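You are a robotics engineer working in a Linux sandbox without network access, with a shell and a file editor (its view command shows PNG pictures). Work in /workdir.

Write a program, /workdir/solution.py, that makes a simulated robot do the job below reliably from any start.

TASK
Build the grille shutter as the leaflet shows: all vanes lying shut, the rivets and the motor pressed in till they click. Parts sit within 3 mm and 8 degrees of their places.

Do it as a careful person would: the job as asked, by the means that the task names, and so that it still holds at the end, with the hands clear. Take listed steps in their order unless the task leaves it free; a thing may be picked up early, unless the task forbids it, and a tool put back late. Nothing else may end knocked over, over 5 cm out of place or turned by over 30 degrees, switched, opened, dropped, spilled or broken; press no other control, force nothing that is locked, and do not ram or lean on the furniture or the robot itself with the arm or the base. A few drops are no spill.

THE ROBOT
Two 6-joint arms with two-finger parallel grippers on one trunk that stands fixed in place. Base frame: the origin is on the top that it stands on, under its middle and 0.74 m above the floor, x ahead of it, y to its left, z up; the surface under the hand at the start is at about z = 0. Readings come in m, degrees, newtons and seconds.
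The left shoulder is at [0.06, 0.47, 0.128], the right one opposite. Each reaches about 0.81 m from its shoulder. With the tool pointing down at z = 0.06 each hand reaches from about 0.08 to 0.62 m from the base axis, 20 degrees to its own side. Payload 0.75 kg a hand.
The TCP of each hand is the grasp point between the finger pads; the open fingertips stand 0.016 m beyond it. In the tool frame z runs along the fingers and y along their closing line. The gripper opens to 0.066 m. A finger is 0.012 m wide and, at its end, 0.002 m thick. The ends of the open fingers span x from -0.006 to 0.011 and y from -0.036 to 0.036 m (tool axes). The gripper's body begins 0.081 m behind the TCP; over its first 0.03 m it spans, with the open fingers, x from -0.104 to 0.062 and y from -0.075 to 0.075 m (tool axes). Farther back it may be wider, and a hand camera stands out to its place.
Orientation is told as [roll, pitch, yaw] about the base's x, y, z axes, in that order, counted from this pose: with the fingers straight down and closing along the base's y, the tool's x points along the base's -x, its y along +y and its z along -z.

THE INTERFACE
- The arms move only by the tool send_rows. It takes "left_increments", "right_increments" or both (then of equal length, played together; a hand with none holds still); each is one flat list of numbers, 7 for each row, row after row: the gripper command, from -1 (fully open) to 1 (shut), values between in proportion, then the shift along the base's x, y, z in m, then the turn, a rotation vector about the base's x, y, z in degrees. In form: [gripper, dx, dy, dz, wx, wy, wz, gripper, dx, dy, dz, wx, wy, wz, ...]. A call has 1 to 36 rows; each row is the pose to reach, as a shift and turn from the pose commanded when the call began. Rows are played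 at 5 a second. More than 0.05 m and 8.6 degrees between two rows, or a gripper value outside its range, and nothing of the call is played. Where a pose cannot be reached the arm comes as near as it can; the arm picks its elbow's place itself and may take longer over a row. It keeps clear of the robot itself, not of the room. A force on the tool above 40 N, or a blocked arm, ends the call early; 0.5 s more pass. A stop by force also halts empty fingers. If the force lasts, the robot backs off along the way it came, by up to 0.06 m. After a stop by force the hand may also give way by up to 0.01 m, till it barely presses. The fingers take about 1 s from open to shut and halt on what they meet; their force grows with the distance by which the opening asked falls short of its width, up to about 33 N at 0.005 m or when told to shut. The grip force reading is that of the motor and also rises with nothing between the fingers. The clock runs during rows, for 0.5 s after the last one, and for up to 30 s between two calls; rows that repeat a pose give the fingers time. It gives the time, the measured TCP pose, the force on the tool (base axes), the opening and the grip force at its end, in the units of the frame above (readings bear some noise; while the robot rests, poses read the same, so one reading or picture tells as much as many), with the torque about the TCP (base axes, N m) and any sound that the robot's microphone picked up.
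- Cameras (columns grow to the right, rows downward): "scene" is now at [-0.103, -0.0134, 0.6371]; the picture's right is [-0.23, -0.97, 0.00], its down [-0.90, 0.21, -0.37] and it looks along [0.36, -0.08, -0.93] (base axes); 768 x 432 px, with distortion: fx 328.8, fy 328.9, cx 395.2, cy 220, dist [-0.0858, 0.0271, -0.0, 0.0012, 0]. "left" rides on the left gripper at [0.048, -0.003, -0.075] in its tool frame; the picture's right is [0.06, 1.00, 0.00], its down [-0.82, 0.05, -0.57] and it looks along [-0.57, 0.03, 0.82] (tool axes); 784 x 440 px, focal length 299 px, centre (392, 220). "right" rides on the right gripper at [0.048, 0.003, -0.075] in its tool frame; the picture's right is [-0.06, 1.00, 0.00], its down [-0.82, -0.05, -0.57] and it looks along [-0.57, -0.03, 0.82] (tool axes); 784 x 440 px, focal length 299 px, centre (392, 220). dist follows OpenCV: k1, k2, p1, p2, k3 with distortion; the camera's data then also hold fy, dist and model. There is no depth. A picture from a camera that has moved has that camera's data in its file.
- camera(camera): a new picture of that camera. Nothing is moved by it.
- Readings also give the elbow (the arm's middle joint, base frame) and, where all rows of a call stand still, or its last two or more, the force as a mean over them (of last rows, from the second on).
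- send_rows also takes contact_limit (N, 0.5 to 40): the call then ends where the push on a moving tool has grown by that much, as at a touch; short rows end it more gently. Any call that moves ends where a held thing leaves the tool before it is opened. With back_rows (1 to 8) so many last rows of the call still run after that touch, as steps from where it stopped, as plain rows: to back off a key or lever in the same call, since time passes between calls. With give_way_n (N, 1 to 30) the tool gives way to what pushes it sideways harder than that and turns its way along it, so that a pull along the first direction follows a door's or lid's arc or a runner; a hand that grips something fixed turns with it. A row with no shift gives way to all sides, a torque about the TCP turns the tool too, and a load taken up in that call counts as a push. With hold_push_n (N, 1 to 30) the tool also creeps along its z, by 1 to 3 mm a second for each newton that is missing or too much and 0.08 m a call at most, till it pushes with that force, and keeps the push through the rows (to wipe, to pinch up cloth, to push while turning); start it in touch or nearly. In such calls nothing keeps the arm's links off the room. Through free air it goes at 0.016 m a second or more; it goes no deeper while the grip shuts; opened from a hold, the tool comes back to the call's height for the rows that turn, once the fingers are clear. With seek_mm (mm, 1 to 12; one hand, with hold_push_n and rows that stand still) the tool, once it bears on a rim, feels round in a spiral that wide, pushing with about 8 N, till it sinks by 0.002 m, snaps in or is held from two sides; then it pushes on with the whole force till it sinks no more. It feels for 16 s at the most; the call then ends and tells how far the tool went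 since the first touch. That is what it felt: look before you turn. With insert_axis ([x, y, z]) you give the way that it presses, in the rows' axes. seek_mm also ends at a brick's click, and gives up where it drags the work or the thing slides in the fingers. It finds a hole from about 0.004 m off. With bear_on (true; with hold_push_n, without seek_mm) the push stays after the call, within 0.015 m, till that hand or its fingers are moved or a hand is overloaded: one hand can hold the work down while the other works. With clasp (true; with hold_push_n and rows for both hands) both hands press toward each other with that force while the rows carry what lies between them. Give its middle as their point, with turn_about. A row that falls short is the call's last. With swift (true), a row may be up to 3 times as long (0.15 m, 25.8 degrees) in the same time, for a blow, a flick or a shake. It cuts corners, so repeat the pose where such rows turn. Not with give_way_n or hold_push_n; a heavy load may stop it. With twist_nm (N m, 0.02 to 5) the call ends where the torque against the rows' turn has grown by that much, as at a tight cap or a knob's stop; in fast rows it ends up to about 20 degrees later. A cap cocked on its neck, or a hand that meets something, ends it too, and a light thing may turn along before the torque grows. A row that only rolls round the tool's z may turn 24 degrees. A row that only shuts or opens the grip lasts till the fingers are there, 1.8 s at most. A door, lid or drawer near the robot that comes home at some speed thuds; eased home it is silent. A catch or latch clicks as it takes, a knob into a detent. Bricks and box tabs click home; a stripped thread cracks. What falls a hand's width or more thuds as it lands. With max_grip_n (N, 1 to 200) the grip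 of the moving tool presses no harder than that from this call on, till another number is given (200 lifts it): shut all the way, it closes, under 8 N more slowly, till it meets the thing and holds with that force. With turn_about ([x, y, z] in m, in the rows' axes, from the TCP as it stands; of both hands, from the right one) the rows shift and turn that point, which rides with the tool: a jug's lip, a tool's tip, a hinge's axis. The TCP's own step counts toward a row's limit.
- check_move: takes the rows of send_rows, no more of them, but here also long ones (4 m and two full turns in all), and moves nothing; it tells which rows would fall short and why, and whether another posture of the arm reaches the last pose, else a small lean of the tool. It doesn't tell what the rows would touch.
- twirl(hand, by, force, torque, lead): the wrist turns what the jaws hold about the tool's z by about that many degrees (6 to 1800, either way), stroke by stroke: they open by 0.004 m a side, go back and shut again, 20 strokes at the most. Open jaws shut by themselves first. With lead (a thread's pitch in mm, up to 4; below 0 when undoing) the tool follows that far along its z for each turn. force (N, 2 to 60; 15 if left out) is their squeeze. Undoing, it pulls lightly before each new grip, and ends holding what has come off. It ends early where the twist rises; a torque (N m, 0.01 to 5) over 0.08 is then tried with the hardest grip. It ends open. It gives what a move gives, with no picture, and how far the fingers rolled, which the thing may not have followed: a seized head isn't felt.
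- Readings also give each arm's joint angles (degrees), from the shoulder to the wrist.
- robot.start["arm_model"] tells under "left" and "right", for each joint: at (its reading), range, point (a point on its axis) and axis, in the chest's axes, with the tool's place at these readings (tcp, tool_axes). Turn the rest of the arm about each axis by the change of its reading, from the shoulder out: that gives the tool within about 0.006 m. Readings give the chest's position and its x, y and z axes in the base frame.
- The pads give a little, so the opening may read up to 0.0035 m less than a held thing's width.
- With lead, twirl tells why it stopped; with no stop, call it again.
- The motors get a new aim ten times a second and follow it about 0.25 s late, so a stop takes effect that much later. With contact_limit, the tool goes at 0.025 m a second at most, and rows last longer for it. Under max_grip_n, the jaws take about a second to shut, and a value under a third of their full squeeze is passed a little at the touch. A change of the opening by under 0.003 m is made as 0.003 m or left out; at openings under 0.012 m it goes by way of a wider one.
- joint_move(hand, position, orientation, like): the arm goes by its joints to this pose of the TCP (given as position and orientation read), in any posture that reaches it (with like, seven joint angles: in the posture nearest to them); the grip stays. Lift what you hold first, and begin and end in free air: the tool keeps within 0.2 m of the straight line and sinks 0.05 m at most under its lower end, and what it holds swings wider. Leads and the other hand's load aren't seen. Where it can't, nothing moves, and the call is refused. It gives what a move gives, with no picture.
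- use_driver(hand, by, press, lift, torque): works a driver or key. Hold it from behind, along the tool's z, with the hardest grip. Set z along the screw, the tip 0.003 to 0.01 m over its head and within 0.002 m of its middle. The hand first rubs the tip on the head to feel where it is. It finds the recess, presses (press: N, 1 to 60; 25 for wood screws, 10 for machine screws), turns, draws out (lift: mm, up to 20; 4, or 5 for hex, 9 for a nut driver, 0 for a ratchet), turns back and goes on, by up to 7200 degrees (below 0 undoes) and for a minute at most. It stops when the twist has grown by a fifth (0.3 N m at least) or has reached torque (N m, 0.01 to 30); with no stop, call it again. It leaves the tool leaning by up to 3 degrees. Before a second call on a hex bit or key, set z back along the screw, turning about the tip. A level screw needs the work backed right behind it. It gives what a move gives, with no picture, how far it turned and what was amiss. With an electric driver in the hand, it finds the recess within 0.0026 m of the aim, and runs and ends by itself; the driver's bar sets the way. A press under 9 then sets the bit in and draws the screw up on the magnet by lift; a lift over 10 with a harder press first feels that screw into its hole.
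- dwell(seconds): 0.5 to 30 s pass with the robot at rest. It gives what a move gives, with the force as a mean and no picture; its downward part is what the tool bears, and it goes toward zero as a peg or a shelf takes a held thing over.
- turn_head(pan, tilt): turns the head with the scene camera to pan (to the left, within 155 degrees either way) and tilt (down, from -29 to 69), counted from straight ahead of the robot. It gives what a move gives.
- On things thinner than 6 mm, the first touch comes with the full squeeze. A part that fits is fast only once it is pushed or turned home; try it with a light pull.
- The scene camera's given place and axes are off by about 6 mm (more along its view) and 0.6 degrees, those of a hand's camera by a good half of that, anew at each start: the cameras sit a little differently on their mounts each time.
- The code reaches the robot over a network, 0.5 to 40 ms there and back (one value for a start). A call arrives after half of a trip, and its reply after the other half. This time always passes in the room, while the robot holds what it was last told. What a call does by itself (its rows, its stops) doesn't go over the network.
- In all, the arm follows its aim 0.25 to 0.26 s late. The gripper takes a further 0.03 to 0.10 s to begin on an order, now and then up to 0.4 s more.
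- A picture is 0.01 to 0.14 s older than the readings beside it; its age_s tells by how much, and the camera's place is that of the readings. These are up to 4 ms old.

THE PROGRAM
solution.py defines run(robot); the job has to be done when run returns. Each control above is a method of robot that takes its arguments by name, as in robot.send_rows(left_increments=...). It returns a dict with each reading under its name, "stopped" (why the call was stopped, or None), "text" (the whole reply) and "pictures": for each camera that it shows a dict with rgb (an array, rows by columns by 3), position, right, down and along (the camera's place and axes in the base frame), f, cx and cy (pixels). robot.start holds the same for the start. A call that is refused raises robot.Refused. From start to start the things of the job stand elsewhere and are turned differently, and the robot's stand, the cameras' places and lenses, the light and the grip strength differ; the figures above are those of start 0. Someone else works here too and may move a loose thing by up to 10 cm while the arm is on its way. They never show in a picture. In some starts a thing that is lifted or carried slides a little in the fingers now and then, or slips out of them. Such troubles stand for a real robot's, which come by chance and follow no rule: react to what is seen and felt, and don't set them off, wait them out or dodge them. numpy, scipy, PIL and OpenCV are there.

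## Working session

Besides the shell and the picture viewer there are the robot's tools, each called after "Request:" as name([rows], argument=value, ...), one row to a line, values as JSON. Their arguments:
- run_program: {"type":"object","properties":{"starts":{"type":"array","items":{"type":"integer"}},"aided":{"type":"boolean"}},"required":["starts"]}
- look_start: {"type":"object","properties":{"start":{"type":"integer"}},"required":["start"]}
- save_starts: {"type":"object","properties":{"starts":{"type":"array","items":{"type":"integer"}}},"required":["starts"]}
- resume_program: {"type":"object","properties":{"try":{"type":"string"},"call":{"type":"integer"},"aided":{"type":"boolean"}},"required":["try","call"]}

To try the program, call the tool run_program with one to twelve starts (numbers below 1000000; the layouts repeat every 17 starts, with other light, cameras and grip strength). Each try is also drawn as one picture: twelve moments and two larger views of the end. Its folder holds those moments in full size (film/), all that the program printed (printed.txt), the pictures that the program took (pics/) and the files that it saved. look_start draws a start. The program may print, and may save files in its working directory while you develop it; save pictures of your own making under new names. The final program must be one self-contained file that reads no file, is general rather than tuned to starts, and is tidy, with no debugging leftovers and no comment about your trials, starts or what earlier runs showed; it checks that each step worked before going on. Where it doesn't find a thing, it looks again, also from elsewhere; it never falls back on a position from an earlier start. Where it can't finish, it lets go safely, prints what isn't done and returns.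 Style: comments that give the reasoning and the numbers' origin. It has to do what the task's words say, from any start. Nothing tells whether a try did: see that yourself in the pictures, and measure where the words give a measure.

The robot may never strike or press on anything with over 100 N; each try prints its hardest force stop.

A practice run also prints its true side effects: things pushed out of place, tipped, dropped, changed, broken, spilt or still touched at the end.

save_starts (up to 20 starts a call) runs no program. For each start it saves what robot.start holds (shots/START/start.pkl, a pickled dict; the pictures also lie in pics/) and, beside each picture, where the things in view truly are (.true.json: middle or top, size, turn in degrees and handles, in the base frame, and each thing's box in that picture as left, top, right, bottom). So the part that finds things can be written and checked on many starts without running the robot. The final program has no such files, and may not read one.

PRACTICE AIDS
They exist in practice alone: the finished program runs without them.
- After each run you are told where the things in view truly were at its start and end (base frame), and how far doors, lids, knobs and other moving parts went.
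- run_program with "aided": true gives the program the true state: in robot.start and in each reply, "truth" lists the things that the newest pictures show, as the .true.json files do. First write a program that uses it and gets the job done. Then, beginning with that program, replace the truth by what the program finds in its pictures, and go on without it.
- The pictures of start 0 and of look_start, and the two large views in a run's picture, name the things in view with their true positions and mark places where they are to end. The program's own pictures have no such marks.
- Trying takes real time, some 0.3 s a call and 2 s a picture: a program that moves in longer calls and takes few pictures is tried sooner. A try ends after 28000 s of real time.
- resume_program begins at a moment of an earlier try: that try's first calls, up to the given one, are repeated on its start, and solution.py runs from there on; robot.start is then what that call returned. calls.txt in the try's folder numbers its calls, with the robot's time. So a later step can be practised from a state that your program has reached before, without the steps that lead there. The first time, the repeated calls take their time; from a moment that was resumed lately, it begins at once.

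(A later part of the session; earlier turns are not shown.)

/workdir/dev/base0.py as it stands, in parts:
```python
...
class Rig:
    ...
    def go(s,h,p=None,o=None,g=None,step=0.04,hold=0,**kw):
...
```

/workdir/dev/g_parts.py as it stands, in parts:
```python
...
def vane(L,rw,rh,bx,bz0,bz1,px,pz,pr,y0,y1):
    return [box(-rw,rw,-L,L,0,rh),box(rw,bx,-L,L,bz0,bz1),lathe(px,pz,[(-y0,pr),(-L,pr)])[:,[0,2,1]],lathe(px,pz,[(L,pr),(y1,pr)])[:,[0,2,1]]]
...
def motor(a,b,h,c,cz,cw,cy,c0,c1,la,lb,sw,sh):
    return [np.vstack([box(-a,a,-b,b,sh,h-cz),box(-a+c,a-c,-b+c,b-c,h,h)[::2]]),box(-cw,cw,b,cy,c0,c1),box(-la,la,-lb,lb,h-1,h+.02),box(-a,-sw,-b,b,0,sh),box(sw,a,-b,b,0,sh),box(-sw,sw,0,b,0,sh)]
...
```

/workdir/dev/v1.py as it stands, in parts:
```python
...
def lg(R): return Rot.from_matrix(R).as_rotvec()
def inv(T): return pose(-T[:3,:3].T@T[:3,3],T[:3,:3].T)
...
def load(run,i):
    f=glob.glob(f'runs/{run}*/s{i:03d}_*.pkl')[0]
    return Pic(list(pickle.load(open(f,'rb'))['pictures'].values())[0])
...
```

```bash
cd /workdir && mkdir -p src && cat > src/a_geo.py <<'E'
"""Builds the grille shutter in the leaflet's order: drive vane, three vanes, two keeper bars,
two rivets, motor.

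The fits leave about a millimetre of play, but the arms read their poses several millimetres
and degrees wrong. So the scene camera only says roughly where things lie. Each arm first
learns its own errors from views of the frame; then every part is measured with the hand's
camera before it is gripped, in the fingers, over its seat and once more after it is let go.

Poses are 4 x 4 matrices in metres. Shapes are written in millimetres.
"""
import itertools
from dataclasses import dataclass

import cv2
import numpy as np
from scipy.optimize import least_squares
from scipy.spatial import ConvexHull
from scipy.spatial.transform import Rotation

MM = 0.001
DEG = np.pi / 180
MM_DEG = np.repeat([MM, DEG], 3)


class Setback(Exception):
    """A step did not work out. It may be tried again after a fresh look."""


# ---------------------------------------------------------------------------------- poses

def pose(position=(0, 0, 0), rotation=np.eye(3)):
    T = np.eye(4)
    T[:3, :3], T[:3, 3] = rotation, position
    return T


def motion(d):
    """Pose from a shift (m) and a rotation vector (rad)."""
    return pose(d[:3], cv2.Rodrigues(np.array(d[3:], float))[0])


def shift(x=0, y=0, z=0):
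    """A shift in millimetres."""
    return pose(np.array([x, y, z]) * MM)


def turn(x=0, y=0, z=0):
    """A turn by a rotation vector in degrees."""
    return motion(np.array([0, 0, 0, x, y, z]) * DEG)


def inverse(T):
    return pose(-T[:3, :3].T @ T[:3, 3], T[:3, :3].T)


def apply(T, points):
    return points @ T[:3, :3].T + T[:3, 3]


def rotvec(R):
    return Rotation.from_matrix(R).as_rotvec()


def offset(A, B):
    """Where B lies as seen from A: three millimetres and three degrees."""
    D = inverse(A) @ B
    return np.r_[D[:3, 3], rotvec(D[:3, :3])] / MM_DEG


def difference(A, B):
    """The shift (m) and turn (rad) from A to B, along the base's axes."""
    return np.r_[B[:3, 3] - A[:3, 3], rotvec(B[:3, :3] @ A[:3, :3].T)]


def heading(T):
    """Direction of a pose's x axis over the table, in degrees."""
    return np.arctan2(T[1, 0], T[0, 0]) / DEG


def norm(v):
    return np.linalg.norm(v, axis=-1)


# --------------------------------------------------------------------------------- shapes

# Colours as ranges of log brightness, log red/green and log blue/yellow, each counted from the
# table top's value. That takes out a camera's exposure and colour cast.
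COLOURS = {
    "table": ((-0.6, 0.15), (-0.02, 0.03), (-0.04, 0.03)),
    "black": ((-9.0, -0.9), (-0.12, 0.10), (-0.15, 0.25)),
    "hole": ((-9.0, -0.3), (-0.12, 0.10), (-0.15, 0.25)),
    "grey": ((-0.8, -0.05), (-0.11, -0.02), (0.12, 0.25)),
    "white": ((0.05, 0.7), (-0.10, 0.0), (0.09, 0.27)),
    "yellow": ((-1.3, 0.2), (-0.02, 0.30), (-3.0, -0.35)),
    "green": ((-1.4, 0.2), (-0.35, -0.09), (-1.2, -0.2)),
    "red": ((-1.6, 0.0), (0.55, 2.0), (-0.8, 0.35)),
    "blue": ((-1.5, 0.0), (-0.7, -0.2), (0.45, 1.3)),
}
COLOUR_NAMES = list(COLOURS)
COLOUR_NOISE = np.array([0.12, 0.04, 0.035], np.float32)
TABLE = COLOUR_NAMES.index("table")


def box(x0, x1, y0, y1, z0, z1):
    return np.array(list(itertools.product((x0, x1), (y0, y1), (z0, z1))), float)


def lathe(x, y, rings, sides=24):
    """Corners of an upright round piece; rings are (height, radius)."""
    a = np.arange(sides) * 2 * np.pi / sides
    return np.vstack([np.c_[x + r * np.cos(a), y + r * np.sin(a), np.full(sides, z)]
                      for z, r in rings])


class Solid:
    """A thing made of convex pieces, each given as (colour, corners)."""

    def __init__(self, name, pieces, spacing=2):
        self.name = name
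        self.colours = [COLOUR_NAMES.index(colour) for colour, _ in pieces]
        self.pieces = [corners * MM for _, corners in pieces]
        self.corners = np.vstack(self.pieces)
        self.middle = (self.corners.min(0) + self.corners.max(0)) / 2
        self.balls = [(v.mean(0), norm(v - v.mean(0)).max()) for v in self.pieces]
        self.planes = []
        samples = []
        for v in self.pieces:
            hull = ConvexHull(v)
            faces = hull.equations
            self.planes.append(faces[np.unique(faces.round(5) + 0.0, True, axis=0)[1]])
            for f, k in np.argwhere(hull.neighbors > np.arange(len(faces))[:, None]):
                normals = faces[[f, hull.neighbors[f, k]], :3]
                if normals[0] @ normals[1] < 0.9999:
                    a, b = v[np.delete(hull.simplices[f], k)]
                    n = max(1, round(norm(b - a) / (spacing * MM)))
                    samples += [(a + (b - a) * (i + 0.5) / n, (b - a) / norm(b - a), *normals)
                                for i in range(n)]
        self.samples = np.array(samples)

    def edges(self, eye):
        """Points on outlines and sharp creases that face the eye, and the edges' directions."""
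        point, along, n1, n2 = self.samples.transpose(1, 0, 2)
        front1, front2 = ((eye - point) * n1).sum(1) > 0, ((eye - point) * n2).sum(1) > 0
        keep = (front1 != front2) | (front1 & ((n1 * n2).sum(1) < 0.8))
        return point[keep], along[keep]


def cast(camera, rays, bodies):
    """Depth, surface normal and colour of what rays from a camera meet among (solid, pose)s."""
    depth = np.full(len(rays), np.inf)
    normal = np.tile([0.0, 0.0, 1.0], (len(rays), 1))
    colour = np.full(len(rays), TABLE)
    length2 = (rays * rays).sum(1)
    for solid, T in bodies:
        local = inverse(T) @ camera
        eye, D = local[:3, 3], rays @ local[:3, :3].T
        for planes, (centre, radius), paint in zip(solid.planes, solid.balls, solid.colours):
            c = centre - eye
            j = np.flatnonzero(c @ c - (D @ c) ** 2 / length2 < radius ** 2)
            if not len(j):
                continue
            slope = D[j] @ planes[:, :3].T + 1e-15
            t = -(planes[:, :3] @ eye + planes[:, 3]) / slope
            entries = np.where(slope < 0, t, -np.inf)
            entry, leave = entries.max(1), np.where(slope < 0, np.inf, t).min(1)
            hit = (entry > 0) & (entry < leave) & (entry < depth[j])
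            depth[j[hit]], colour[j[hit]] = entry[hit], paint
            normal[j[hit]] = planes[entries[hit].argmax(1), :3] @ T[:3, :3].T
    return depth, normal, colour


# All sizes below were measured on the parts with the hand cameras. The frame's x runs along
# its rails, away from the motor's end, and its y toward the motor's tray.
NOTCHES = [-81.2 + 44.1 * k for k in range(4)]
RAIL_Y, RAIL_TOP, NOTCH_FLOOR = 62.1, 19.6, 9.8
RIVET_X, PIN_PITCH = -15.05, 44.1
TRAY_Y, TRAY_FLOOR, TRAY_TOP = 88.3, 4.2, 10.2
HOLDER_TOP, HOLDER_X = 26, 22


def frame_pieces():
    inner, outer, end, hole = 54, 70.15, 103, 3.8
    pieces = [box(s * 89.55, s * end, -inner, inner, 0, RAIL_TOP) for s in (-1, 1)]
    for s in (-1, 1):
        y0, y1 = s * inner, s * outer
        pieces.append(box(-end, end, y0, y1, 0, NOTCH_FLOOR))
        # The rail's upper half is cut by the notches, whose mouths flare, and the rivet's hole.
        cuts = sorted([(-end, -end), (end, end)]
                      + [(RIVET_X + d * hole,) * 2 for d in (-1, 1)]
                      + [(x + d * 4.05, x + d * 5.3) for x in NOTCHES for d in (-1, 1)])
        for (x0, top0), (x1, top1) in zip(cuts[::2], cuts[1::2]):
            pieces.append(np.vstack([box(x0, x1, y0, y1, NOTCH_FLOOR, RAIL_TOP - 2),
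                                     box(top0, top1, y0, y1, RAIL_TOP, RAIL_TOP)]))
        pieces += [box(RIVET_X - hole, RIVET_X + hole, y, s * (RAIL_Y + d * hole),
                       NOTCH_FLOOR, RAIL_TOP) for y, d in ((y0, -1), (y1, 1))]
        # Ledges on which the shut blades rest, and the pins for the keeper bar.
        pieces += [box(x + 22.3, x + 35.9, s * 45.2, y0, 0, NOTCH_FLOOR) for x in NOTCHES]
        pieces += [lathe(RIVET_X + d * PIN_PITCH, s * RAIL_Y,
                         [(RAIL_TOP, 2.85), (25.6, 2.85), (28.5, 1.5)], 12) for d in (-1, 1)]
    pieces += [box(-107.1, -55.3, outer, 109.5, 0, TRAY_FLOOR),
               box(-107.1, -104, outer, 109.5, TRAY_FLOOR, TRAY_TOP),
               box(-58.4, -55.3, outer, 109.5, TRAY_FLOOR, TRAY_TOP),
               box(-104, -58.4, 106.4, 109.5, TRAY_FLOOR, TRAY_TOP)]
    return [("black", corners) for corners in pieces]


def vane_pieces(colour, front):
    """Rib, blade and the two stubs, of which the front one is longer on the drive vane."""
    stubs = [lathe(0, 3.5, [(a, 3.5), (b, 3.5)])[:, [0, 2, 1]]
             for a, b in ((-69, -53), (53, front))]
    return [(colour, c) for c in [box(-6, 6, -53, 53, 0, 18), box(6, 36, -53, 53, 0, 3)] + stubs]


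FRAME = Solid("frame", frame_pieces(), 3)
DRIVE = Solid("drive vane", vane_pieces("yellow", 83))
VANE = Solid("vane", vane_pieces("grey", 69))
BAR = Solid("keeper bar", [("white", box(-80, 80, -8, 8, 0, 12))]
            + [("hole", lathe(x, 0, [(11, r), (12.02, r)]))
               for x, r in ((-PIN_PITCH, 3.5), (0, 4), (PIN_PITCH, 3.5))])
RIVET = Solid("rivet", [("red", lathe(0, 0, [(0, 8), (11, 8), (12, 7)])),
                        ("red", lathe(0, 0, [(-20, 2), (-17, 3.5), (0, 3.5)]))], 1)
MOTOR = Solid("motor", [
    ("green", np.vstack([box(-22, 22, -17.5, 17.5, 13, 34.5), box(-20.5, 20.5, -16, 16, 36, 36)])),
    ("green", box(-22, -4.3, -17.5, 17.5, 0, 13)),
    ("green", box(4.3, 22, -17.5, 17.5, 0, 13)),
    ("green", box(-4.3, 4.3, 0, 17.5, 0, 13)),
    ("black", box(-8.7, 8.7, 17.5, 28, 18, 29)),
    ("white", box(-17, 17, -10, 10, 35, 36.02))], 1.5)
HOLDER = Solid("rivet holder", [("blue", box(-45, 45, -22.5, 22.5, 0, HOLDER_TOP))])


E
cat > dev/f1.py <<'E'
import sys; sys.path.insert(0,'dev')
from v1 import *
s=pickle.load(open('shots/0/start.pkl','rb'))
for i in range(4):
  s=pickle.load(open(f'shots/{i}/start.pkl','rb'))
  for h in('left','right'):
    p=s['pictures'][h]; m=s['arm_model'][h]; T=pose(s[h+'_position'],Rot.from_euler('xyz',s[h+'_orientation'],degrees=True).as_matrix()@np.diag([-1,1,-1.]))
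    Ch=pose(s['chest position'],np.array(s['chest axes']).T); T2=Ch@pose(m['tcp'],np.array(m['tool_axes']).T)
    C=pose(p['position'],np.c_[p['right'],p['down'],p['along']]); M=inv(T)@C; M2=inv(T2)@C;M3=inv(pose(np.array(m['tcp'])+[0,0,.128],np.array(m['tool_axes']).T))@C
    print(h,*[(M[:3,3]*1e3).round(2) for M in(M,M2,M3)],*[np.degrees(lg(M[:3,:3])).round(2) for M in(M,M2,M3)])
    if i==0 and h=='left': R=M[:3,:3]
def P(u,v,d): return R@np.array([(u-391.5)/298.8,(v-219.5)/298.8,1])*d
tip=P(395,166,95.7)
for n,(u,v,d,w) in dict(tip=(292,160,95.7,66),tip2=(296,185,101,66),knee=(262,234,40,0),kneeR=(542,246,40,0),cyl=(205,231,30,0),cylR=(600,251,30,0),cyl2=(155,280,25,0),out=(130,350,23,0),outR=(677,370,23,0),bot=(72,440,24,0),inb=(362,440,59,0),inbR=(413,440,59,0),cylin=(366,246,30,0),cylin2=(75,234,30,66),c3=(140,238,39,66)).items():
    print(n,(P(u,v,d)-tip+[6,w/2,16]).round(1))
E
python dev/f1.py
```

```text
left [ 48.72  -2.28 -74.17] [ 48.89  -2.42 -74.27] [ 48.83  -2.2  -74.27] [-28.05 -26.5   83.61] [-28.04 -26.51  83.57] [-28.05 -26.5   83.55]
right [ 48.16   2.63 -73.84] [ 48.16   2.57 -73.73] [ 47.99   2.78 -73.73] [-26.85 -28.55  90.17] [-26.84 -28.61  90.17] [-26.84 -28.6   90.15]
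left [ 47.51  -3.73 -74.42] [ 47.37  -3.61 -74.35] [ 47.47  -3.71 -74.35] [-28.1  -26.59  83.64] [-28.08 -26.56  83.68] [-28.08 -26.56  83.68]
right [ 47.94   2.72 -73.7 ] [ 47.87   2.93 -73.59] [ 47.97   2.83 -73.59] [-26.87 -28.61  90.31] [-26.86 -28.64  90.28] [-26.86 -28.64  90.28]
left [ 47.72  -1.4  -74.28] [ 48.09  -1.54 -74.28] [ 47.81  -1.32 -74.28] [-28.01 -26.42  83.61] [-28.01 -26.41  83.65] [-28.02 -26.4   83.63]
right [ 48.18   2.85 -73.36] [ 48.38   2.66 -73.44] [ 48.     2.86 -73.45] [-26.75 -28.53  90.23] [-26.8  -28.5   90.22] [-26.8  -28.49  90.2 ]
left [ 47.8   -4.08 -74.43] [ 47.72  -4.03 -74.51] [ 47.85  -3.91 -74.5 ] [-28.13 -26.34  83.6 ] [-28.11 -26.41  83.62] [-28.12 -26.4   83.6 ]
right [ 47.8    2.98 -73.69] [ 47.8    2.93 -73.57] [ 47.83   3.04 -73.57] [-26.87 -28.5   90.21] [-26.9  -28.51  90.18] [-26.9  -28.5   90.16]
tip [ 5.6 -0.  17.1]
tip2 [-3.5  0.1 17.2]
knee [ 21.3 -19.4 -40.6]
kneeR [ 22.2  18.1 -41.4]
cyl [ 27.6 -21.1 -48.3]
cylR [ 28.3  18.6 -49.4]
cyl2 [ 27.2 -22.2 -54.6]
out [ 24.3 -22.3 -59.1]
outR [ 25.5  19.8 -60. ]
bot [ 17.1 -27.4 -62.7]
inb [-22.9  -5.2 -48.9]
inbR [-22.3   4.9 -48.9]
cylin [ 27.3  -4.9 -49.1]
cylin2 [ 26.6  -1.1 -48.5]
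c3 [ 20.6  -1.8 -41.7]
```

```bash
cd /workdir && cat > src/b_vision.py <<'E'
# --------------------------------------------------------------------------------- seeing

FINGERTIP = 16  # mm beyond the TCP
# One finger's outline as the hand's camera sees it: tool x, distance from its pad, tool z.
FINGER_OUTLINE = np.array([
    (-26, 5.5, -60), (-5, 0, FINGERTIP), (5, 0, FINGERTIP), (5, 2, FINGERTIP), (21, 19, -42),
    (27.5, 20, -50), (27, 21, -56), (24.5, 21, -60.5), (16, 27, -65)]) * MM


def camera_pose(picture):
    axes = np.c_[picture["right"], picture["down"], picture["along"]]
    return pose(picture["position"], Rotation.from_matrix(axes).as_matrix())


class Colours:
    """Tells how well each pixel of a picture matches the colours of the job."""

    def __init__(self, rgb, table_hue=None):
        r, g, b = cv2.split(np.log(cv2.GaussianBlur(rgb.astype(np.float32), (0, 0), 0.8) + 8))
        values = np.dstack([(r + g + b) / 3, r - g, b - (r + g) / 2])
        # The table is the commonest hue in the brighter part of the picture.
        bright = values[::3, ::3].reshape(-1, 3)
        bright = bright[bright[:, 0] >= np.median(bright[:, 0])]
        self.hue = table_hue
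        if table_hue is None:
            hues = bright[bright[:, 2] <= np.percentile(bright[:, 2], 60), 1:]
            self.hue = max(hues[::len(hues) // 60], key=lambda h: (norm(hues - h) < 0.025).sum())
        miss = norm(bright[:, 1:] - self.hue)
        level = np.percentile(bright[miss <= max(0.04, np.percentile(miss, 1)), 0], 60)
        self.values = values - np.float32([level, *self.hue])
        self.cache = {}

    def distance(self, colour):
        if colour not in self.cache:
            low, high = np.float32(COLOURS[COLOUR_NAMES[colour]]).T
            self.cache[colour] = norm((self.values - self.values.clip(low, high)) / COLOUR_NOISE)
        return self.cache[colour]

    def share(self, colour, *rivals):
        """1 where a pixel has the colour, 0 where it has a rival's, little where it has none."""
        rival = np.minimum(np.min([self.distance(r) for r in rivals], axis=0), 3) + 0.05
        return rival ** 2 / (rival ** 2 + (self.distance(colour) + 0.05) ** 2)


class View:
    """A picture from a hand's camera. The arm fills in where it was taken from."""

    def __init__(self, picture, joints, opening, table_hue):
        self.image = cv2.GaussianBlur(picture["rgb"].astype(np.float32), (0, 0), 0.6)
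        self.colours = Colours(picture["rgb"], table_hue)
        self.focal = picture["f"]
        self.centre = np.array([picture["cx"], picture["cy"]]) - 0.5
        self.joints, self.opening = joints, opening
        self.tool = self.camera = self.free = None

    def locate(self, tool, mount):
        """Sets the camera's pose and blanks the fingers and the picture's rim."""
        self.tool, self.camera = tool, tool @ mount
        hidden = np.ones(self.image.shape[:2], np.uint8)
        hidden[3:-3, 3:-3] = 0
        for side in (-1, 1):
            finger = (FINGER_OUTLINE + (0, self.opening / 2, 0)) * (1, side, 1)
            outline = self.project(apply(inverse(mount), finger)).round().astype(np.int32)
            cv2.fillPoly(hidden, [outline], 1)
            cv2.polylines(hidden, [outline], True, 1, 15)
        self.free = hidden == 0

    def project(self, points):
        return self.focal * points[..., :2] / np.maximum(points[..., 2:], MM) + self.centre

    def rays(self, pixels):
        return np.c_[(pixels - self.centre) / self.focal, np.ones(len(pixels))]

    def index(self, pixels):
        rows, columns = self.free.shape
        return ((pixels[..., 1] + 0.5).clip(0, rows - 1).astype(int),
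                (pixels[..., 0] + 0.5).clip(0, columns - 1).astype(int))


class Outline:
    """The edges that a view should show of a solid at a pose, with the colours either side."""

    def __init__(self, view, solid, T, others):
        self.view = view
        M = inverse(view.camera) @ T
        points, along = solid.edges(inverse(M)[:3, 3])
        keep = view.free[view.index(view.project(apply(M, points)))]
        points, along = points[keep], along[keep]
        seen = apply(M, points)
        pixels = view.project(seen)
        tangent = view.project(apply(M, points + 1e-4 * along)) - pixels
        across = tangent[:, ::-1] * (-1, 1) / (norm(tangent)[:, None] + 1e-12)

        # An edge counts if nothing hides it and no second edge blurs into it.
        probes = np.vstack([pixels + k * across for k in (-1.6, -0.1, 0.1, 1.6)])
        depth, normal, colour = (a.reshape(4, len(pixels), *a.shape[1:]) for a in
                                 cast(view.camera, view.rays(probes), [(solid, T), *others]))

        def alike(i, j, cosine):
            return (colour[i] == colour[j]) & ((normal[i] * normal[j]).sum(1) > cosine)

        keep = (alike(0, 1, 0.72) & alike(2, 3, 0.72) & ~alike(1, 2, 0.85)
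                & (depth[1:3].min(0) > seen[:, 2] - 1.5 * MM))
        self.points, self.pixels, self.across = points[keep], pixels[keep], across[keep]
        self.before, self.after = colour[1, keep], colour[2, keep]
        self.contrasting = self.before != self.after

        # Pixels that each edge moves across itself per small motion of the solid.
        seen = seen[keep]
        lever = np.c_[self.across, -(self.across * seen[:, :2]).sum(1) / seen[:, 2]]
        lever = view.focal * lever / seen[:, 2:] @ M[:3, :3]
        self.jacobian = np.c_[lever, np.cross(self.points, lever)]

    def colour_pairs(self):
        for a, b in sorted(set(zip(self.before, self.after))):
            if a != b:
                share = self.view.colours.share
                yield (self.before == a) & (self.after == b), (share(a, b) - share(b, a)) / 2

    def search(self, reach):
        """Finds each edge within reach pixels across it; returns its shift and a weight."""
        steps = np.arange(-reach - 3, reach + 3.1, 0.5)
        lines = self.pixels[:, None] + steps[:, None] * self.across[:, None]
        along = self.across[:, None, ::-1] * (1, -1)

        def sample(image, where):
            return cv2.remap(image, where.astype(np.float32), None, cv2.INTER_CUBIC,
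                             borderMode=cv2.BORDER_REPLICATE)

        profile = sum(sample(self.view.image, lines + k * along) for k in (-1, 0, 1)) / 3
        slope = norm(profile[:, 6:-4] - profile[:, 4:-6]) / np.sqrt(3)
        left, middle, right = slope[:, :-2], slope[:, 1:-1], slope[:, 2:]
        # Creases within one colour are easily mistaken, so they count only at close range.
        belief = np.full(middle.shape, 0.6 if reach < 4 else 0.05)
        for rows, contrast in self.colour_pairs():
            c = sample(contrast, lines[rows])
            belief[rows] = (c[:, :-12] + c[:, 3:-9] - c[:, 9:-3] - c[:, 12:]) / 2
        belief = belief.clip(0.02, 0.6) / 0.6
        score = (((middle > left) & (middle >= right)) * np.sqrt(middle) * belief
                 * self.view.free[self.view.index(lines[:, 6:-6])]
                 * np.exp(-0.5 * (steps[6:-6] / reach) ** 2))
        best = np.arange(len(score)), score.argmax(1)
        bend = np.maximum((2 * middle - left - right)[best], 1e-6)
        found = steps[6:-6][best[1]] + (0.25 * (right - left)[best] / bend).clip(-0.5, 0.5)
        return found, (score[best] > 0) * belief[best] * ((middle[best] - 2) / 8).clip(0, 1)


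def rough_fit(view, solid, guess, spread, others):
    """Tries a cloud of poses and draws it in on those with the right colours along the edges."""
    outline = Outline(view, solid, guess, others)
    chosen = np.flatnonzero(outline.contrasting)
    if len(chosen) < 8:
        return guess
    chosen = chosen[np.linspace(0, len(chosen) - 1, min(len(chosen), 110)).astype(int)]
    layer, layers = np.zeros(len(outline.points), int), []
    for rows, contrast in outline.colour_pairs():
        layer[rows] = len(layers)
        layers.append(contrast * view.free)
    layers, layer = np.array(layers), layer[chosen]
    points, across = outline.points[chosen], outline.across[chosen]
    M = inverse(view.camera) @ guess
    random = np.random.default_rng(0)
    best = np.zeros((1, 6))
    for count, scatter, gap in ((2500, 1, 7), (800, 0.35, 6), (600, 0.18, 4), (500, 0.08, 3)):
        cloud = best[random.integers(len(best), size=count)]
        cloud = np.vstack([best, cloud + scatter * random.standard_normal((count, 6))])
        d = cloud * spread
        R = Rotation.from_rotvec(d[:, 3:]).as_matrix()
        pixels = view.project(apply(M, points @ R.transpose(0, 2, 1) + d[:, None, :3]))
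        score = sum(-k * layers[(layer, *view.index(pixels + k * gap * across))] for k in (-1, 1))
        best = cloud[np.argsort(0.003 * (cloud ** 2).sum(1) - score.mean(1))[:15]]
    return guess @ motion(best[0] * spread)


@dataclass
class Fit:
    pose: np.ndarray
    quality: float = 0.0           # share of the expected outline that was found
    information: np.ndarray = None  # inverse covariance, in the solid's own axes


def fit(view, solid, guess, spread, others=()):
    """Fits a solid's edges to a view. spread: how far off the guess may be (3 mm, 3 degrees)."""
    spread = np.array(spread) * MM_DEG
    T = rough_fit(view, solid, guess, spread, others)
    for reach in (9, 6, 4, 3, 2, 2):
        outline = Outline(view, solid, T, others)
        if outline.contrasting.sum() < 8:
            return Fit(guess)
        found, trust = outline.search(reach)
        J, pull = outline.jacobian, offset(T, guess) * MM_DEG / spread ** 2
        d = np.zeros(6)
        for k in range(6):
            weight = trust / (1 + ((found - J @ d) * (1 + 0.7 * k) / reach) ** 2)
            information = J.T @ (J * weight[:, None])
            d = np.linalg.solve(information + np.diag(spread ** -2), J.T @ (weight * found) + pull)
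        T = T @ motion(d)
    matched = (abs(found - J @ d) < 1.3) & (trust > 0.15)
    return Fit(T, matched[outline.contrasting].mean(), information)


class Overview:
    """The scene camera's picture, redrawn as a map of the table."""

    CELL = 2 * MM
    CORNER = np.array([-0.22, -0.52])
    SIZE = (350, 520)

    def __init__(self, picture, height):
        cells = np.indices(self.SIZE).reshape(2, -1).T
        self.places = (self.CORNER + cells * self.CELL).reshape(*self.SIZE, 2)
        points = np.c_[self.places.reshape(-1, 2), np.full(len(cells), height)]
        seen = apply(inverse(camera_pose(picture)), points)
        x, y = seen[:, :2].T / seen[:, 2]
        k1, k2, p1, p2, k3 = picture.get("dist", np.zeros(5))
        r2 = x * x + y * y
        radial = 1 + r2 * (k1 + r2 * (k2 + r2 * k3))
        u = picture["f"] * (x * radial + 2 * p1 * x * y + p2 * (r2 + 2 * x * x))
        v = picture.get("fy", picture["f"]) * (y * radial + 2 * p2 * x * y + p1 * (r2 + 2 * y * y))
        pixels = np.float32(np.c_[u + picture["cx"], v + picture["cy"]] - 0.5)
        self.colours = Colours(cv2.remap(picture["rgb"], pixels.reshape(*self.SIZE, 2), None,
                                         cv2.INTER_LINEAR))

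    def find(self, solid, rest=np.eye(4)):
        """Places where the solid may lie in the attitude rest, as (score, pose), best first."""
        paint = solid.colours[0]
        rivals = [k for k, name in enumerate(COLOUR_NAMES) if k != paint and name != "hole"]
        own = self.colours.share(paint, *rivals)
        cluttered = (own + (self.colours.distance(TABLE) / 2).clip(0, 1)) / 2
        rest = pose(apply(rest, solid.middle) * (-1, -1, 0)) @ rest
        half = int(norm(apply(rest, solid.corners)[:, :2]).max() / self.CELL) + 7
        angles, scores = np.arange(-180, 180, 7.5), []
        for angle in angles:
            body, painted = np.zeros((2, 2 * half + 1, 2 * half + 1), np.float32)
            for corners, colour in zip(solid.pieces, solid.colours):
                cells = apply(turn(z=angle) @ rest, corners)[:, 1::-1] / self.CELL + half
                hull = cv2.convexHull((cells * 8).round().astype(np.int32))
                cv2.fillConvexPoly(body, hull, 1, shift=3)
                cv2.fillConvexPoly(painted, hull, int(colour == paint), shift=3)
            # A thing has its own colour inside and mostly bare table in a ring around it.
            ring = cv2.dilate(body, np.ones((11, 11))) - cv2.dilate(body, np.ones((5, 5)))
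            scores.append(cv2.filter2D(own, -1, painted / painted.sum())
                          - cv2.filter2D(cluttered, -1, ring / ring.sum()))
        best, which = np.max(scores, axis=0), np.argmax(scores, axis=0)
        found = []
        while best.max() > 0.2 and len(found) < 6:
            cell = np.unravel_index(best.argmax(), self.SIZE)
            place = self.places[cell]
            found.append((best[cell], pose((*place, 0)) @ turn(z=angles[which[cell]]) @ rest))
            best[norm(self.places - place) < 0.03] = 0
        return found


E
cat > dev/lib.py <<'E'
import glob,pickle,json,sys,time
for _f in sorted(glob.glob('/workdir/src/[a-y]_*.py')): exec(compile(open(_f).read(),_f,'exec'))
np.set_printoptions(suppress=True,linewidth=200,precision=2)
NAME={'shutter frame':(FRAME,(2,-19.7,0)),'drive vane':(DRIVE,(-15,-7,0)),'shutter vane':(VANE,(-15,0,0)),'keeper bar':(BAR,(0,0,0)),'push rivet':(RIVET,(0,0,26)),'shutter motor':(MOTOR,(0,-5,0)),'rivet holder':(HOLDER,(0,0,0))}
def tpose(t): return pose((*t['centre'][:2],0))@turn(z=t['yaw'])@shift(*NAME[t['name']][1])
def truth(i): return [(NAME[t['name']][0],tpose(t)) for t in json.load(open(f'/workdir/shots/{i}/pics/000_scene.true.json'))['things'] if t['name'] in NAME]
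def draw(v,items,z=2,box=None,others=()):
    im=cv2.resize((255*(v.image[...,::-1].clip(0,255)/255.)**.7).astype(np.uint8),None,fx=z,fy=z,interpolation=cv2.INTER_CUBIC)
    m=cv2.resize(v.free.astype(np.uint8),None,fx=z,fy=z); cv2.drawContours(im,cv2.findContours(m,cv2.RETR_LIST,2)[0],-1,(255,255,0),1)
    for k,(S,T) in enumerate(items):
        o=Outline(v,S,T,list(others)+items[:k]+items[k+1:])
        if not len(o.pixels): continue
        f,w=o.search(2)
        for u,ok,c in zip(o.pixels,(abs(f)<1.3)&(w>.15),o.contrasting): cv2.circle(im,tuple(np.rint(((u+.5)*z-.5)*8).astype(int)),8,(0,200,0) if ok else (0,0,255) if c else (255,0,255),-1,cv2.LINE_AA,3)
    if box: im=im[box[1]*z:box[3]*z,box[0]*z:box[2]*z]
    return im
def sheet(ims,n=2,f='/workdir/dev/a.png'):
    ims=list(ims)
    while len(ims)%n: ims.append(ims[0]*0)
    cv2.imwrite(f,np.vstack([np.hstack(ims[i:i+n]) for i in range(0,len(ims),n)]))
E
cat > dev/t1.py <<'E'
exec(open('dev/lib.py').read())
for i in eval(sys.argv[1]):
    p=pickle.load(open(f'shots/{i}/start.pkl','rb'))['pictures']['scene']; tr=truth(i); t0=time.time(); s=''
    for S in(FRAME,DRIVE,VANE,BAR,MOTOR,HOLDER,RIVET):
        rest=shift(z=26) if S is RIVET else np.eye(4)
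        o=Overview(p,apply(rest,S.corners)[:,2].max()*(.9 if S is RIVET else .6)); s+=' | '+S.name[:3]
        for sc,T in o.find(S,rest):
            d=min((offset(G,T) for X,G in tr if X is S),key=lambda d:norm(d[:2]))
            a=d[5] if S in(FRAME,DRIVE,VANE,MOTOR) else (d[5]+90)%180-90 if S is not RIVET else 0
            s+=' %.2f(%.0f,%.0f)'%(sc,norm(d[:2]),a)
    print(i,'%.1fs'%(time.time()-t0),s)
E
python dev/t1.py "range(0,17,2)"
```

```text
0 6.0s  | fra 0.54(11,0) 0.32(11,-180) 0.27(43,0) 0.25(36,-180) 0.24(26,0) | dri 0.96(9,2) 0.75(39,-178) 0.60(22,2) 0.47(681,-20) 0.43(63,174) 0.41(714,-170) | van 0.96(10,2) 0.90(6,-0) 0.83(7,-2) 0.58(36,-178) 0.56(40,2) 0.53(48,180) | kee 0.89(11,-3) 0.78(9,2) 0.67(40,-3) 0.67(34,2) 0.66(23,-3) 0.54(393,-6) | mot 0.63(9,-60) 0.42(21,128) 0.21(32,0) 0.20(26,68) | riv 0.51(16,-0) 0.41(727,-76) 0.34(34,90) 0.30(15,82) 0.28(735,-76) 0.27(28,74) | riv 0.42(9,0) 0.35(10,0)
2 5.9s  | fra 0.53(7,3) 0.34(8,-177) 0.29(115,-177) 0.26(43,3) 0.23(39,-5) 0.22(33,-177) | dri 0.85(6,2) 0.67(40,-178) 0.53(663,115) 0.53(29,-5) 0.47(632,32) 0.40(679,115) | van 0.96(7,2) 0.93(5,-2) 0.81(7,4) 0.56(42,-178) 0.56(50,-178) 0.55(28,-2) | kee 0.88(5,4) 0.82(4,4) 0.67(30,4) 0.66(36,4) 0.64(26,4) 0.52(31,4) | mot 0.64(4,-59) 0.43(19,144) 0.28(230,76) 0.22(33,84) | riv 0.57(3,6) 0.43(675,81) 0.31(682,81) 0.31(33,36) 0.29(693,81) 0.28(28,66) | riv 0.39(2,0) 0.34(2,0)
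4 6.0s  | fra 0.56(10,0) 0.37(10,-180) 0.27(37,0) 0.25(35,0) 0.25(29,-180) 0.23(112,-180) | dri 0.90(11,2) 0.69(42,-179) 0.55(20,2) 0.51(656,2) 0.40(704,-111) 0.40(684,-179) | van 0.95(3,-1) 0.93(5,2) 0.93(12,5) 0.57(35,-176) 0.57(42,5) 0.57(32,2) | kee 0.91(1,2) 0.90(3,-3) 0.66(29,2) 0.66(32,2) 0.65(40,-3) 0.62(33,-3) | mot 0.66(1,180) 0.22(35,104) 0.20(30,172) | riv 0.59(6,1) 0.45(706,-22) 0.38(686,68) 0.34(36,8) 0.28(27,1) 0.27(702,76) | riv 0.35(7,0) 0.34(8,0)
6 6.2s  | fra 0.42(7,-4) 0.23(553,93) 0.22(519,3) 0.22(7,176) 0.21(447,93) 0.21(33,-4) | dri 0.97(3,0) 0.73(36,180) 0.59(27,0) 0.51(676,-90) 0.48(653,8) 0.41(57,172) | van 0.93(3,-5) 0.84(6,4) 0.70(3,3) 0.57(42,176) 0.56(31,-5) 0.52(39,-177) | kee 0.82(5,-2) 0.72(2,2) 0.65(31,-2) 0.64(39,2) 0.55(578,-74) 0.51(326,16) | mot 0.69(9,-177) 0.42(23,153) 0.27(26,100) | riv 0.54(6,-14) 0.35(30,84) 0.32(25,-81) 0.30(36,-81) 0.29(32,76) | riv 0.42(5,0) 0.42(6,0)
8 6.0s  | fra 0.49(6,2) 0.29(5,-179) 0.26(127,-179) 0.25(48,2) 0.23(130,-179) 0.23(36,-179) | dri 0.95(7,0) 0.70(33,180) 0.57(37,0) 0.51(708,8) 0.42(736,165) 0.37(718,0) | van 0.93(7,-2) 0.93(6,-1) 0.89(9,3) 0.56(47,-174) 0.55(41,179) 0.54(51,-178) | kee 0.90(11,-3) 0.80(12,4) 0.67(23,-3) 0.64(32,4) 0.62(40,-3) 0.53(358,-11) | mot 0.67(1,175) 0.64(26,2) 0.21(404,115) | riv 0.51(6,-4) 0.43(731,-72) 0.34(37,78) 0.32(29,86) 0.30(738,-64) 0.25(24,78) | riv 0.42(11,0) 0.40(11,0)
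10 5.6s  | fra 0.59(7,2) 0.37(7,-179) 0.29(45,2) 0.26(27,2) 0.26(36,-179) 0.23(127,-179) | dri 0.87(9,-3) 0.70(31,177) 0.57(39,-3) 0.48(693,4) 0.47(715,-86) 0.43(49,177) | van 0.97(8,-1) 0.95(5,4) 0.94(6,2) 0.60(48,-176) 0.58(38,-1) 0.58(27,4) | kee 0.95(13,0) 0.93(15,2) 0.68(38,0) 0.67(34,2) 0.66(27,0) 0.60(34,2) | mot 0.69(24,-174) 0.47(5,134) 0.35(287,81) 0.22(28,74) | riv 0.58(14,-1) 0.42(22,6) 0.38(679,74) 0.34(43,6) 0.26(682,14) 0.24(689,66) | riv 0.44(12,0) 0.42(12,0)
12 5.6s  | fra 0.45(11,2) 0.25(12,-178) 0.24(110,-178) 0.23(41,2) | dri 0.91(11,-2) 0.69(40,178) 0.59(20,-2) 0.58(704,88) 0.49(675,6) 0.43(728,88) | van 0.98(11,2) 0.91(11,4) 0.77(11,4) 0.60(31,-178) 0.58(47,-178) 0.57(21,-3) | kee 0.91(7,-2) 0.87(5,3) 0.66(35,-2) 0.65(32,3) 0.65(28,-2) 0.57(29,3) | mot 0.68(5,174) 0.40(22,99) | riv 0.53(7,-8) 0.42(682,-82) 0.32(31,68) 0.30(36,-82) 0.29(690,-82) 0.28(698,-75) | riv 0.44(8,0) 0.38(9,0)
14 5.8s  | fra 0.31(7,2) | dri 0.90(9,0) 0.68(28,-180) 0.60(744,98) 0.55(30,0) 0.48(710,16) 0.43(762,98) | van 0.96(9,-1) 0.83(11,3) 0.82(9,4) 0.58(29,-1) 0.57(40,179) 0.50(35,-176) | kee 0.88(4,-4) 0.77(4,4) 0.65(38,-4) 0.63(46,-4) 0.61(46,-4) 0.44(26,4) | mot 0.65(4,-39) 0.45(22,164) 0.35(264,96) 0.24(35,104) | riv 0.59(5,4) 0.44(753,64) 0.41(36,4) 0.35(27,4) 0.31(762,64) 0.28(770,72) | riv 0.42(7,0) 0.40(7,0)
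16 6.1s  | fra 0.53(8,-3) 0.33(7,177) 0.26(38,4) 0.24(33,-3) 0.24(114,177) 0.23(29,177) | dri 0.95(4,-1) 0.72(35,180) 0.59(26,-1) 0.56(654,97) 0.43(621,15) 0.41(58,180) | van 0.98(4,1) 0.92(5,2) 0.85(5,2) 0.60(40,-179) 0.59(40,-179) 0.54(39,-179) | kee 0.96(2,-2) 0.81(0,-2) 0.68(30,-2) 0.68(31,-2) 0.60(30,-2) 0.53(60,-2) | mot 0.66(1,-35) 0.43(21,152) 0.31(286,100) 0.24(32,92) | riv 0.54(12,2) 0.44(749,-66) 0.36(26,84) 0.31(755,-66) 0.30(30,62) 0.29(763,-58) | riv 0.40(6,0) 0.39(4,0)
```

```bash
cd /workdir && cat > dev/t2.py <<'E'
exec(open('dev/lib.py').read())
def view(i):
    f=glob.glob(f'runs/004_start0/s{i:03d}_*.pkl')[0]; h,p=list(pickle.load(open(f,'rb'))['pictures'].items())[0]
    r=pickle.load(open(f'runs/004_start0/r{i:03d}.pkl','rb'))
    T=pose(r[h+'_position'],Rotation.from_euler('xyz',r[h+'_orientation'],degrees=True).as_matrix()@np.diag([-1,1,-1.]))
    v=View(p,None,r[h+'_grip_width'],None); v.locate(T,inverse(T)@camera_pose(p)); return v
tr=truth(0); ims=[]; out={}
for k,ids in((0,(0,2,4,28)),(1,(11,12,13,14,15)),(2,(16,17,18)),(9,(19,20,21,22,23)),(10,(23,24)),(6,(25,26,27))):
    for i in ids:
        v=view(i); S,T=tr[k]; t0=time.time(); f=fit(v,S,T,(18,18,12,3,3,5)); print(i,S.name,v.colours.hue,offset(T,f.pose),'%.2f %.2fs'%(f.quality,time.time()-t0))
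        out[i,S.name]=inverse(v.camera)@f.pose
        if i in(4,12,14,17,20,22,23,24,25,27):
            c=v.project(apply(out[i,S.name],S.middle)); x,y=int(np.clip(c[0]-150,0,484)),int(np.clip(c[1]-90,0,260)); ims.append(draw(v,[(S,f.pose)],2,(x,y,x+300,y+180)))
sheet(ims,3); pickle.dump(out,open('dev/t2.pkl','wb'))
E
python dev/t2.py
```

```text
0 frame [ 0.1  -0.27] [ 6.97  0.06  1.59  0.59 -1.04 -0.98] 0.96 0.16s
2 frame [ 0.11 -0.28] [ 2.74 -0.33  1.33  0.76 -0.98 -0.77] 0.97 0.12s
4 frame [ 0.11 -0.27] [ 3.12 -5.34  2.23  0.02 -0.51 -1.28] 0.84 0.12s
28 frame [ 0.09 -0.26] [-7.16 -3.28  0.35  0.2   1.2   1.5 ] 0.95 0.14s
11 drive vane [ 0.11 -0.27] [ 5.52 -2.61  0.01 -0.28 -2.3  -0.33] 0.98 0.09s
12 drive vane [ 0.1  -0.28] [ 3.48 -1.26  5.16  0.7  -2.73  0.18] 0.74 0.08s
13 drive vane [ 0.11 -0.27] [ 3.75  0.06  1.3   0.08 -1.9  -0.17] 0.97 0.08s
14 drive vane [ 0.1  -0.27] [ 1.13 -6.43 -0.54 -0.27 -0.9  -0.62] 0.96 0.09s
15 drive vane [ 0.11 -0.28] [ 1.92 -4.46  1.93 -1.14 -0.29 -0.54] 0.99 0.09s
16 vane [ 0.11 -0.28] [ 5.65 -1.21  3.48 -0.23 -0.7  -0.89] 0.92 0.09s
17 vane [ 0.11 -0.28] [ 4.7  -5.75 -0.08 -0.01 -1.19 -1.07] 0.98 0.09s
18 vane [ 0.1  -0.27] [ 7.22  0.19  0.16  0.65 -1.92 -0.74] 0.98 0.08s
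19 motor [ 0.09 -0.26] [-0.47  2.95  0.47  5.21  0.62  0.99] 0.91 0.16s
20 motor [ 0.09 -0.27] [-1.39 -5.74  0.88  0.5  -0.28  1.27] 0.78 0.15s
21 motor [ 0.09 -0.26] [-0.91  0.68 -2.12  1.54  1.78  0.41] 0.81 0.17s
22 motor [ 0.09 -0.26] [-0.44  7.23 -1.21  2.53  1.13 -0.32] 0.93 0.18s
23 motor [ 0.09 -0.27] [-4.59 -7.44 -4.62  0.44 -1.48  0.35] 0.87 0.13s
23 rivet holder [ 0.09 -0.27] [ 4.47 -9.62 -2.71 -0.45 -0.93  1.69] 1.00 0.08s
24 rivet holder [ 0.09 -0.27] [-0.51 -1.05  1.07  0.84  1.18  1.27] 0.99 0.08s
25 keeper bar [ 0.09 -0.26] [-0.73 -5.37 -0.05  0.39  1.05  1.53] 1.00 0.12s
26 keeper bar [ 0.09 -0.25] [ 6.67 -9.94 -4.89  0.02 -1.4   1.77] 0.99 0.12s
27 keeper bar [ 0.09 -0.26] [-1.27 -6.15 -0.4  -0.2   0.71  1.87] 1.00 0.11s
```

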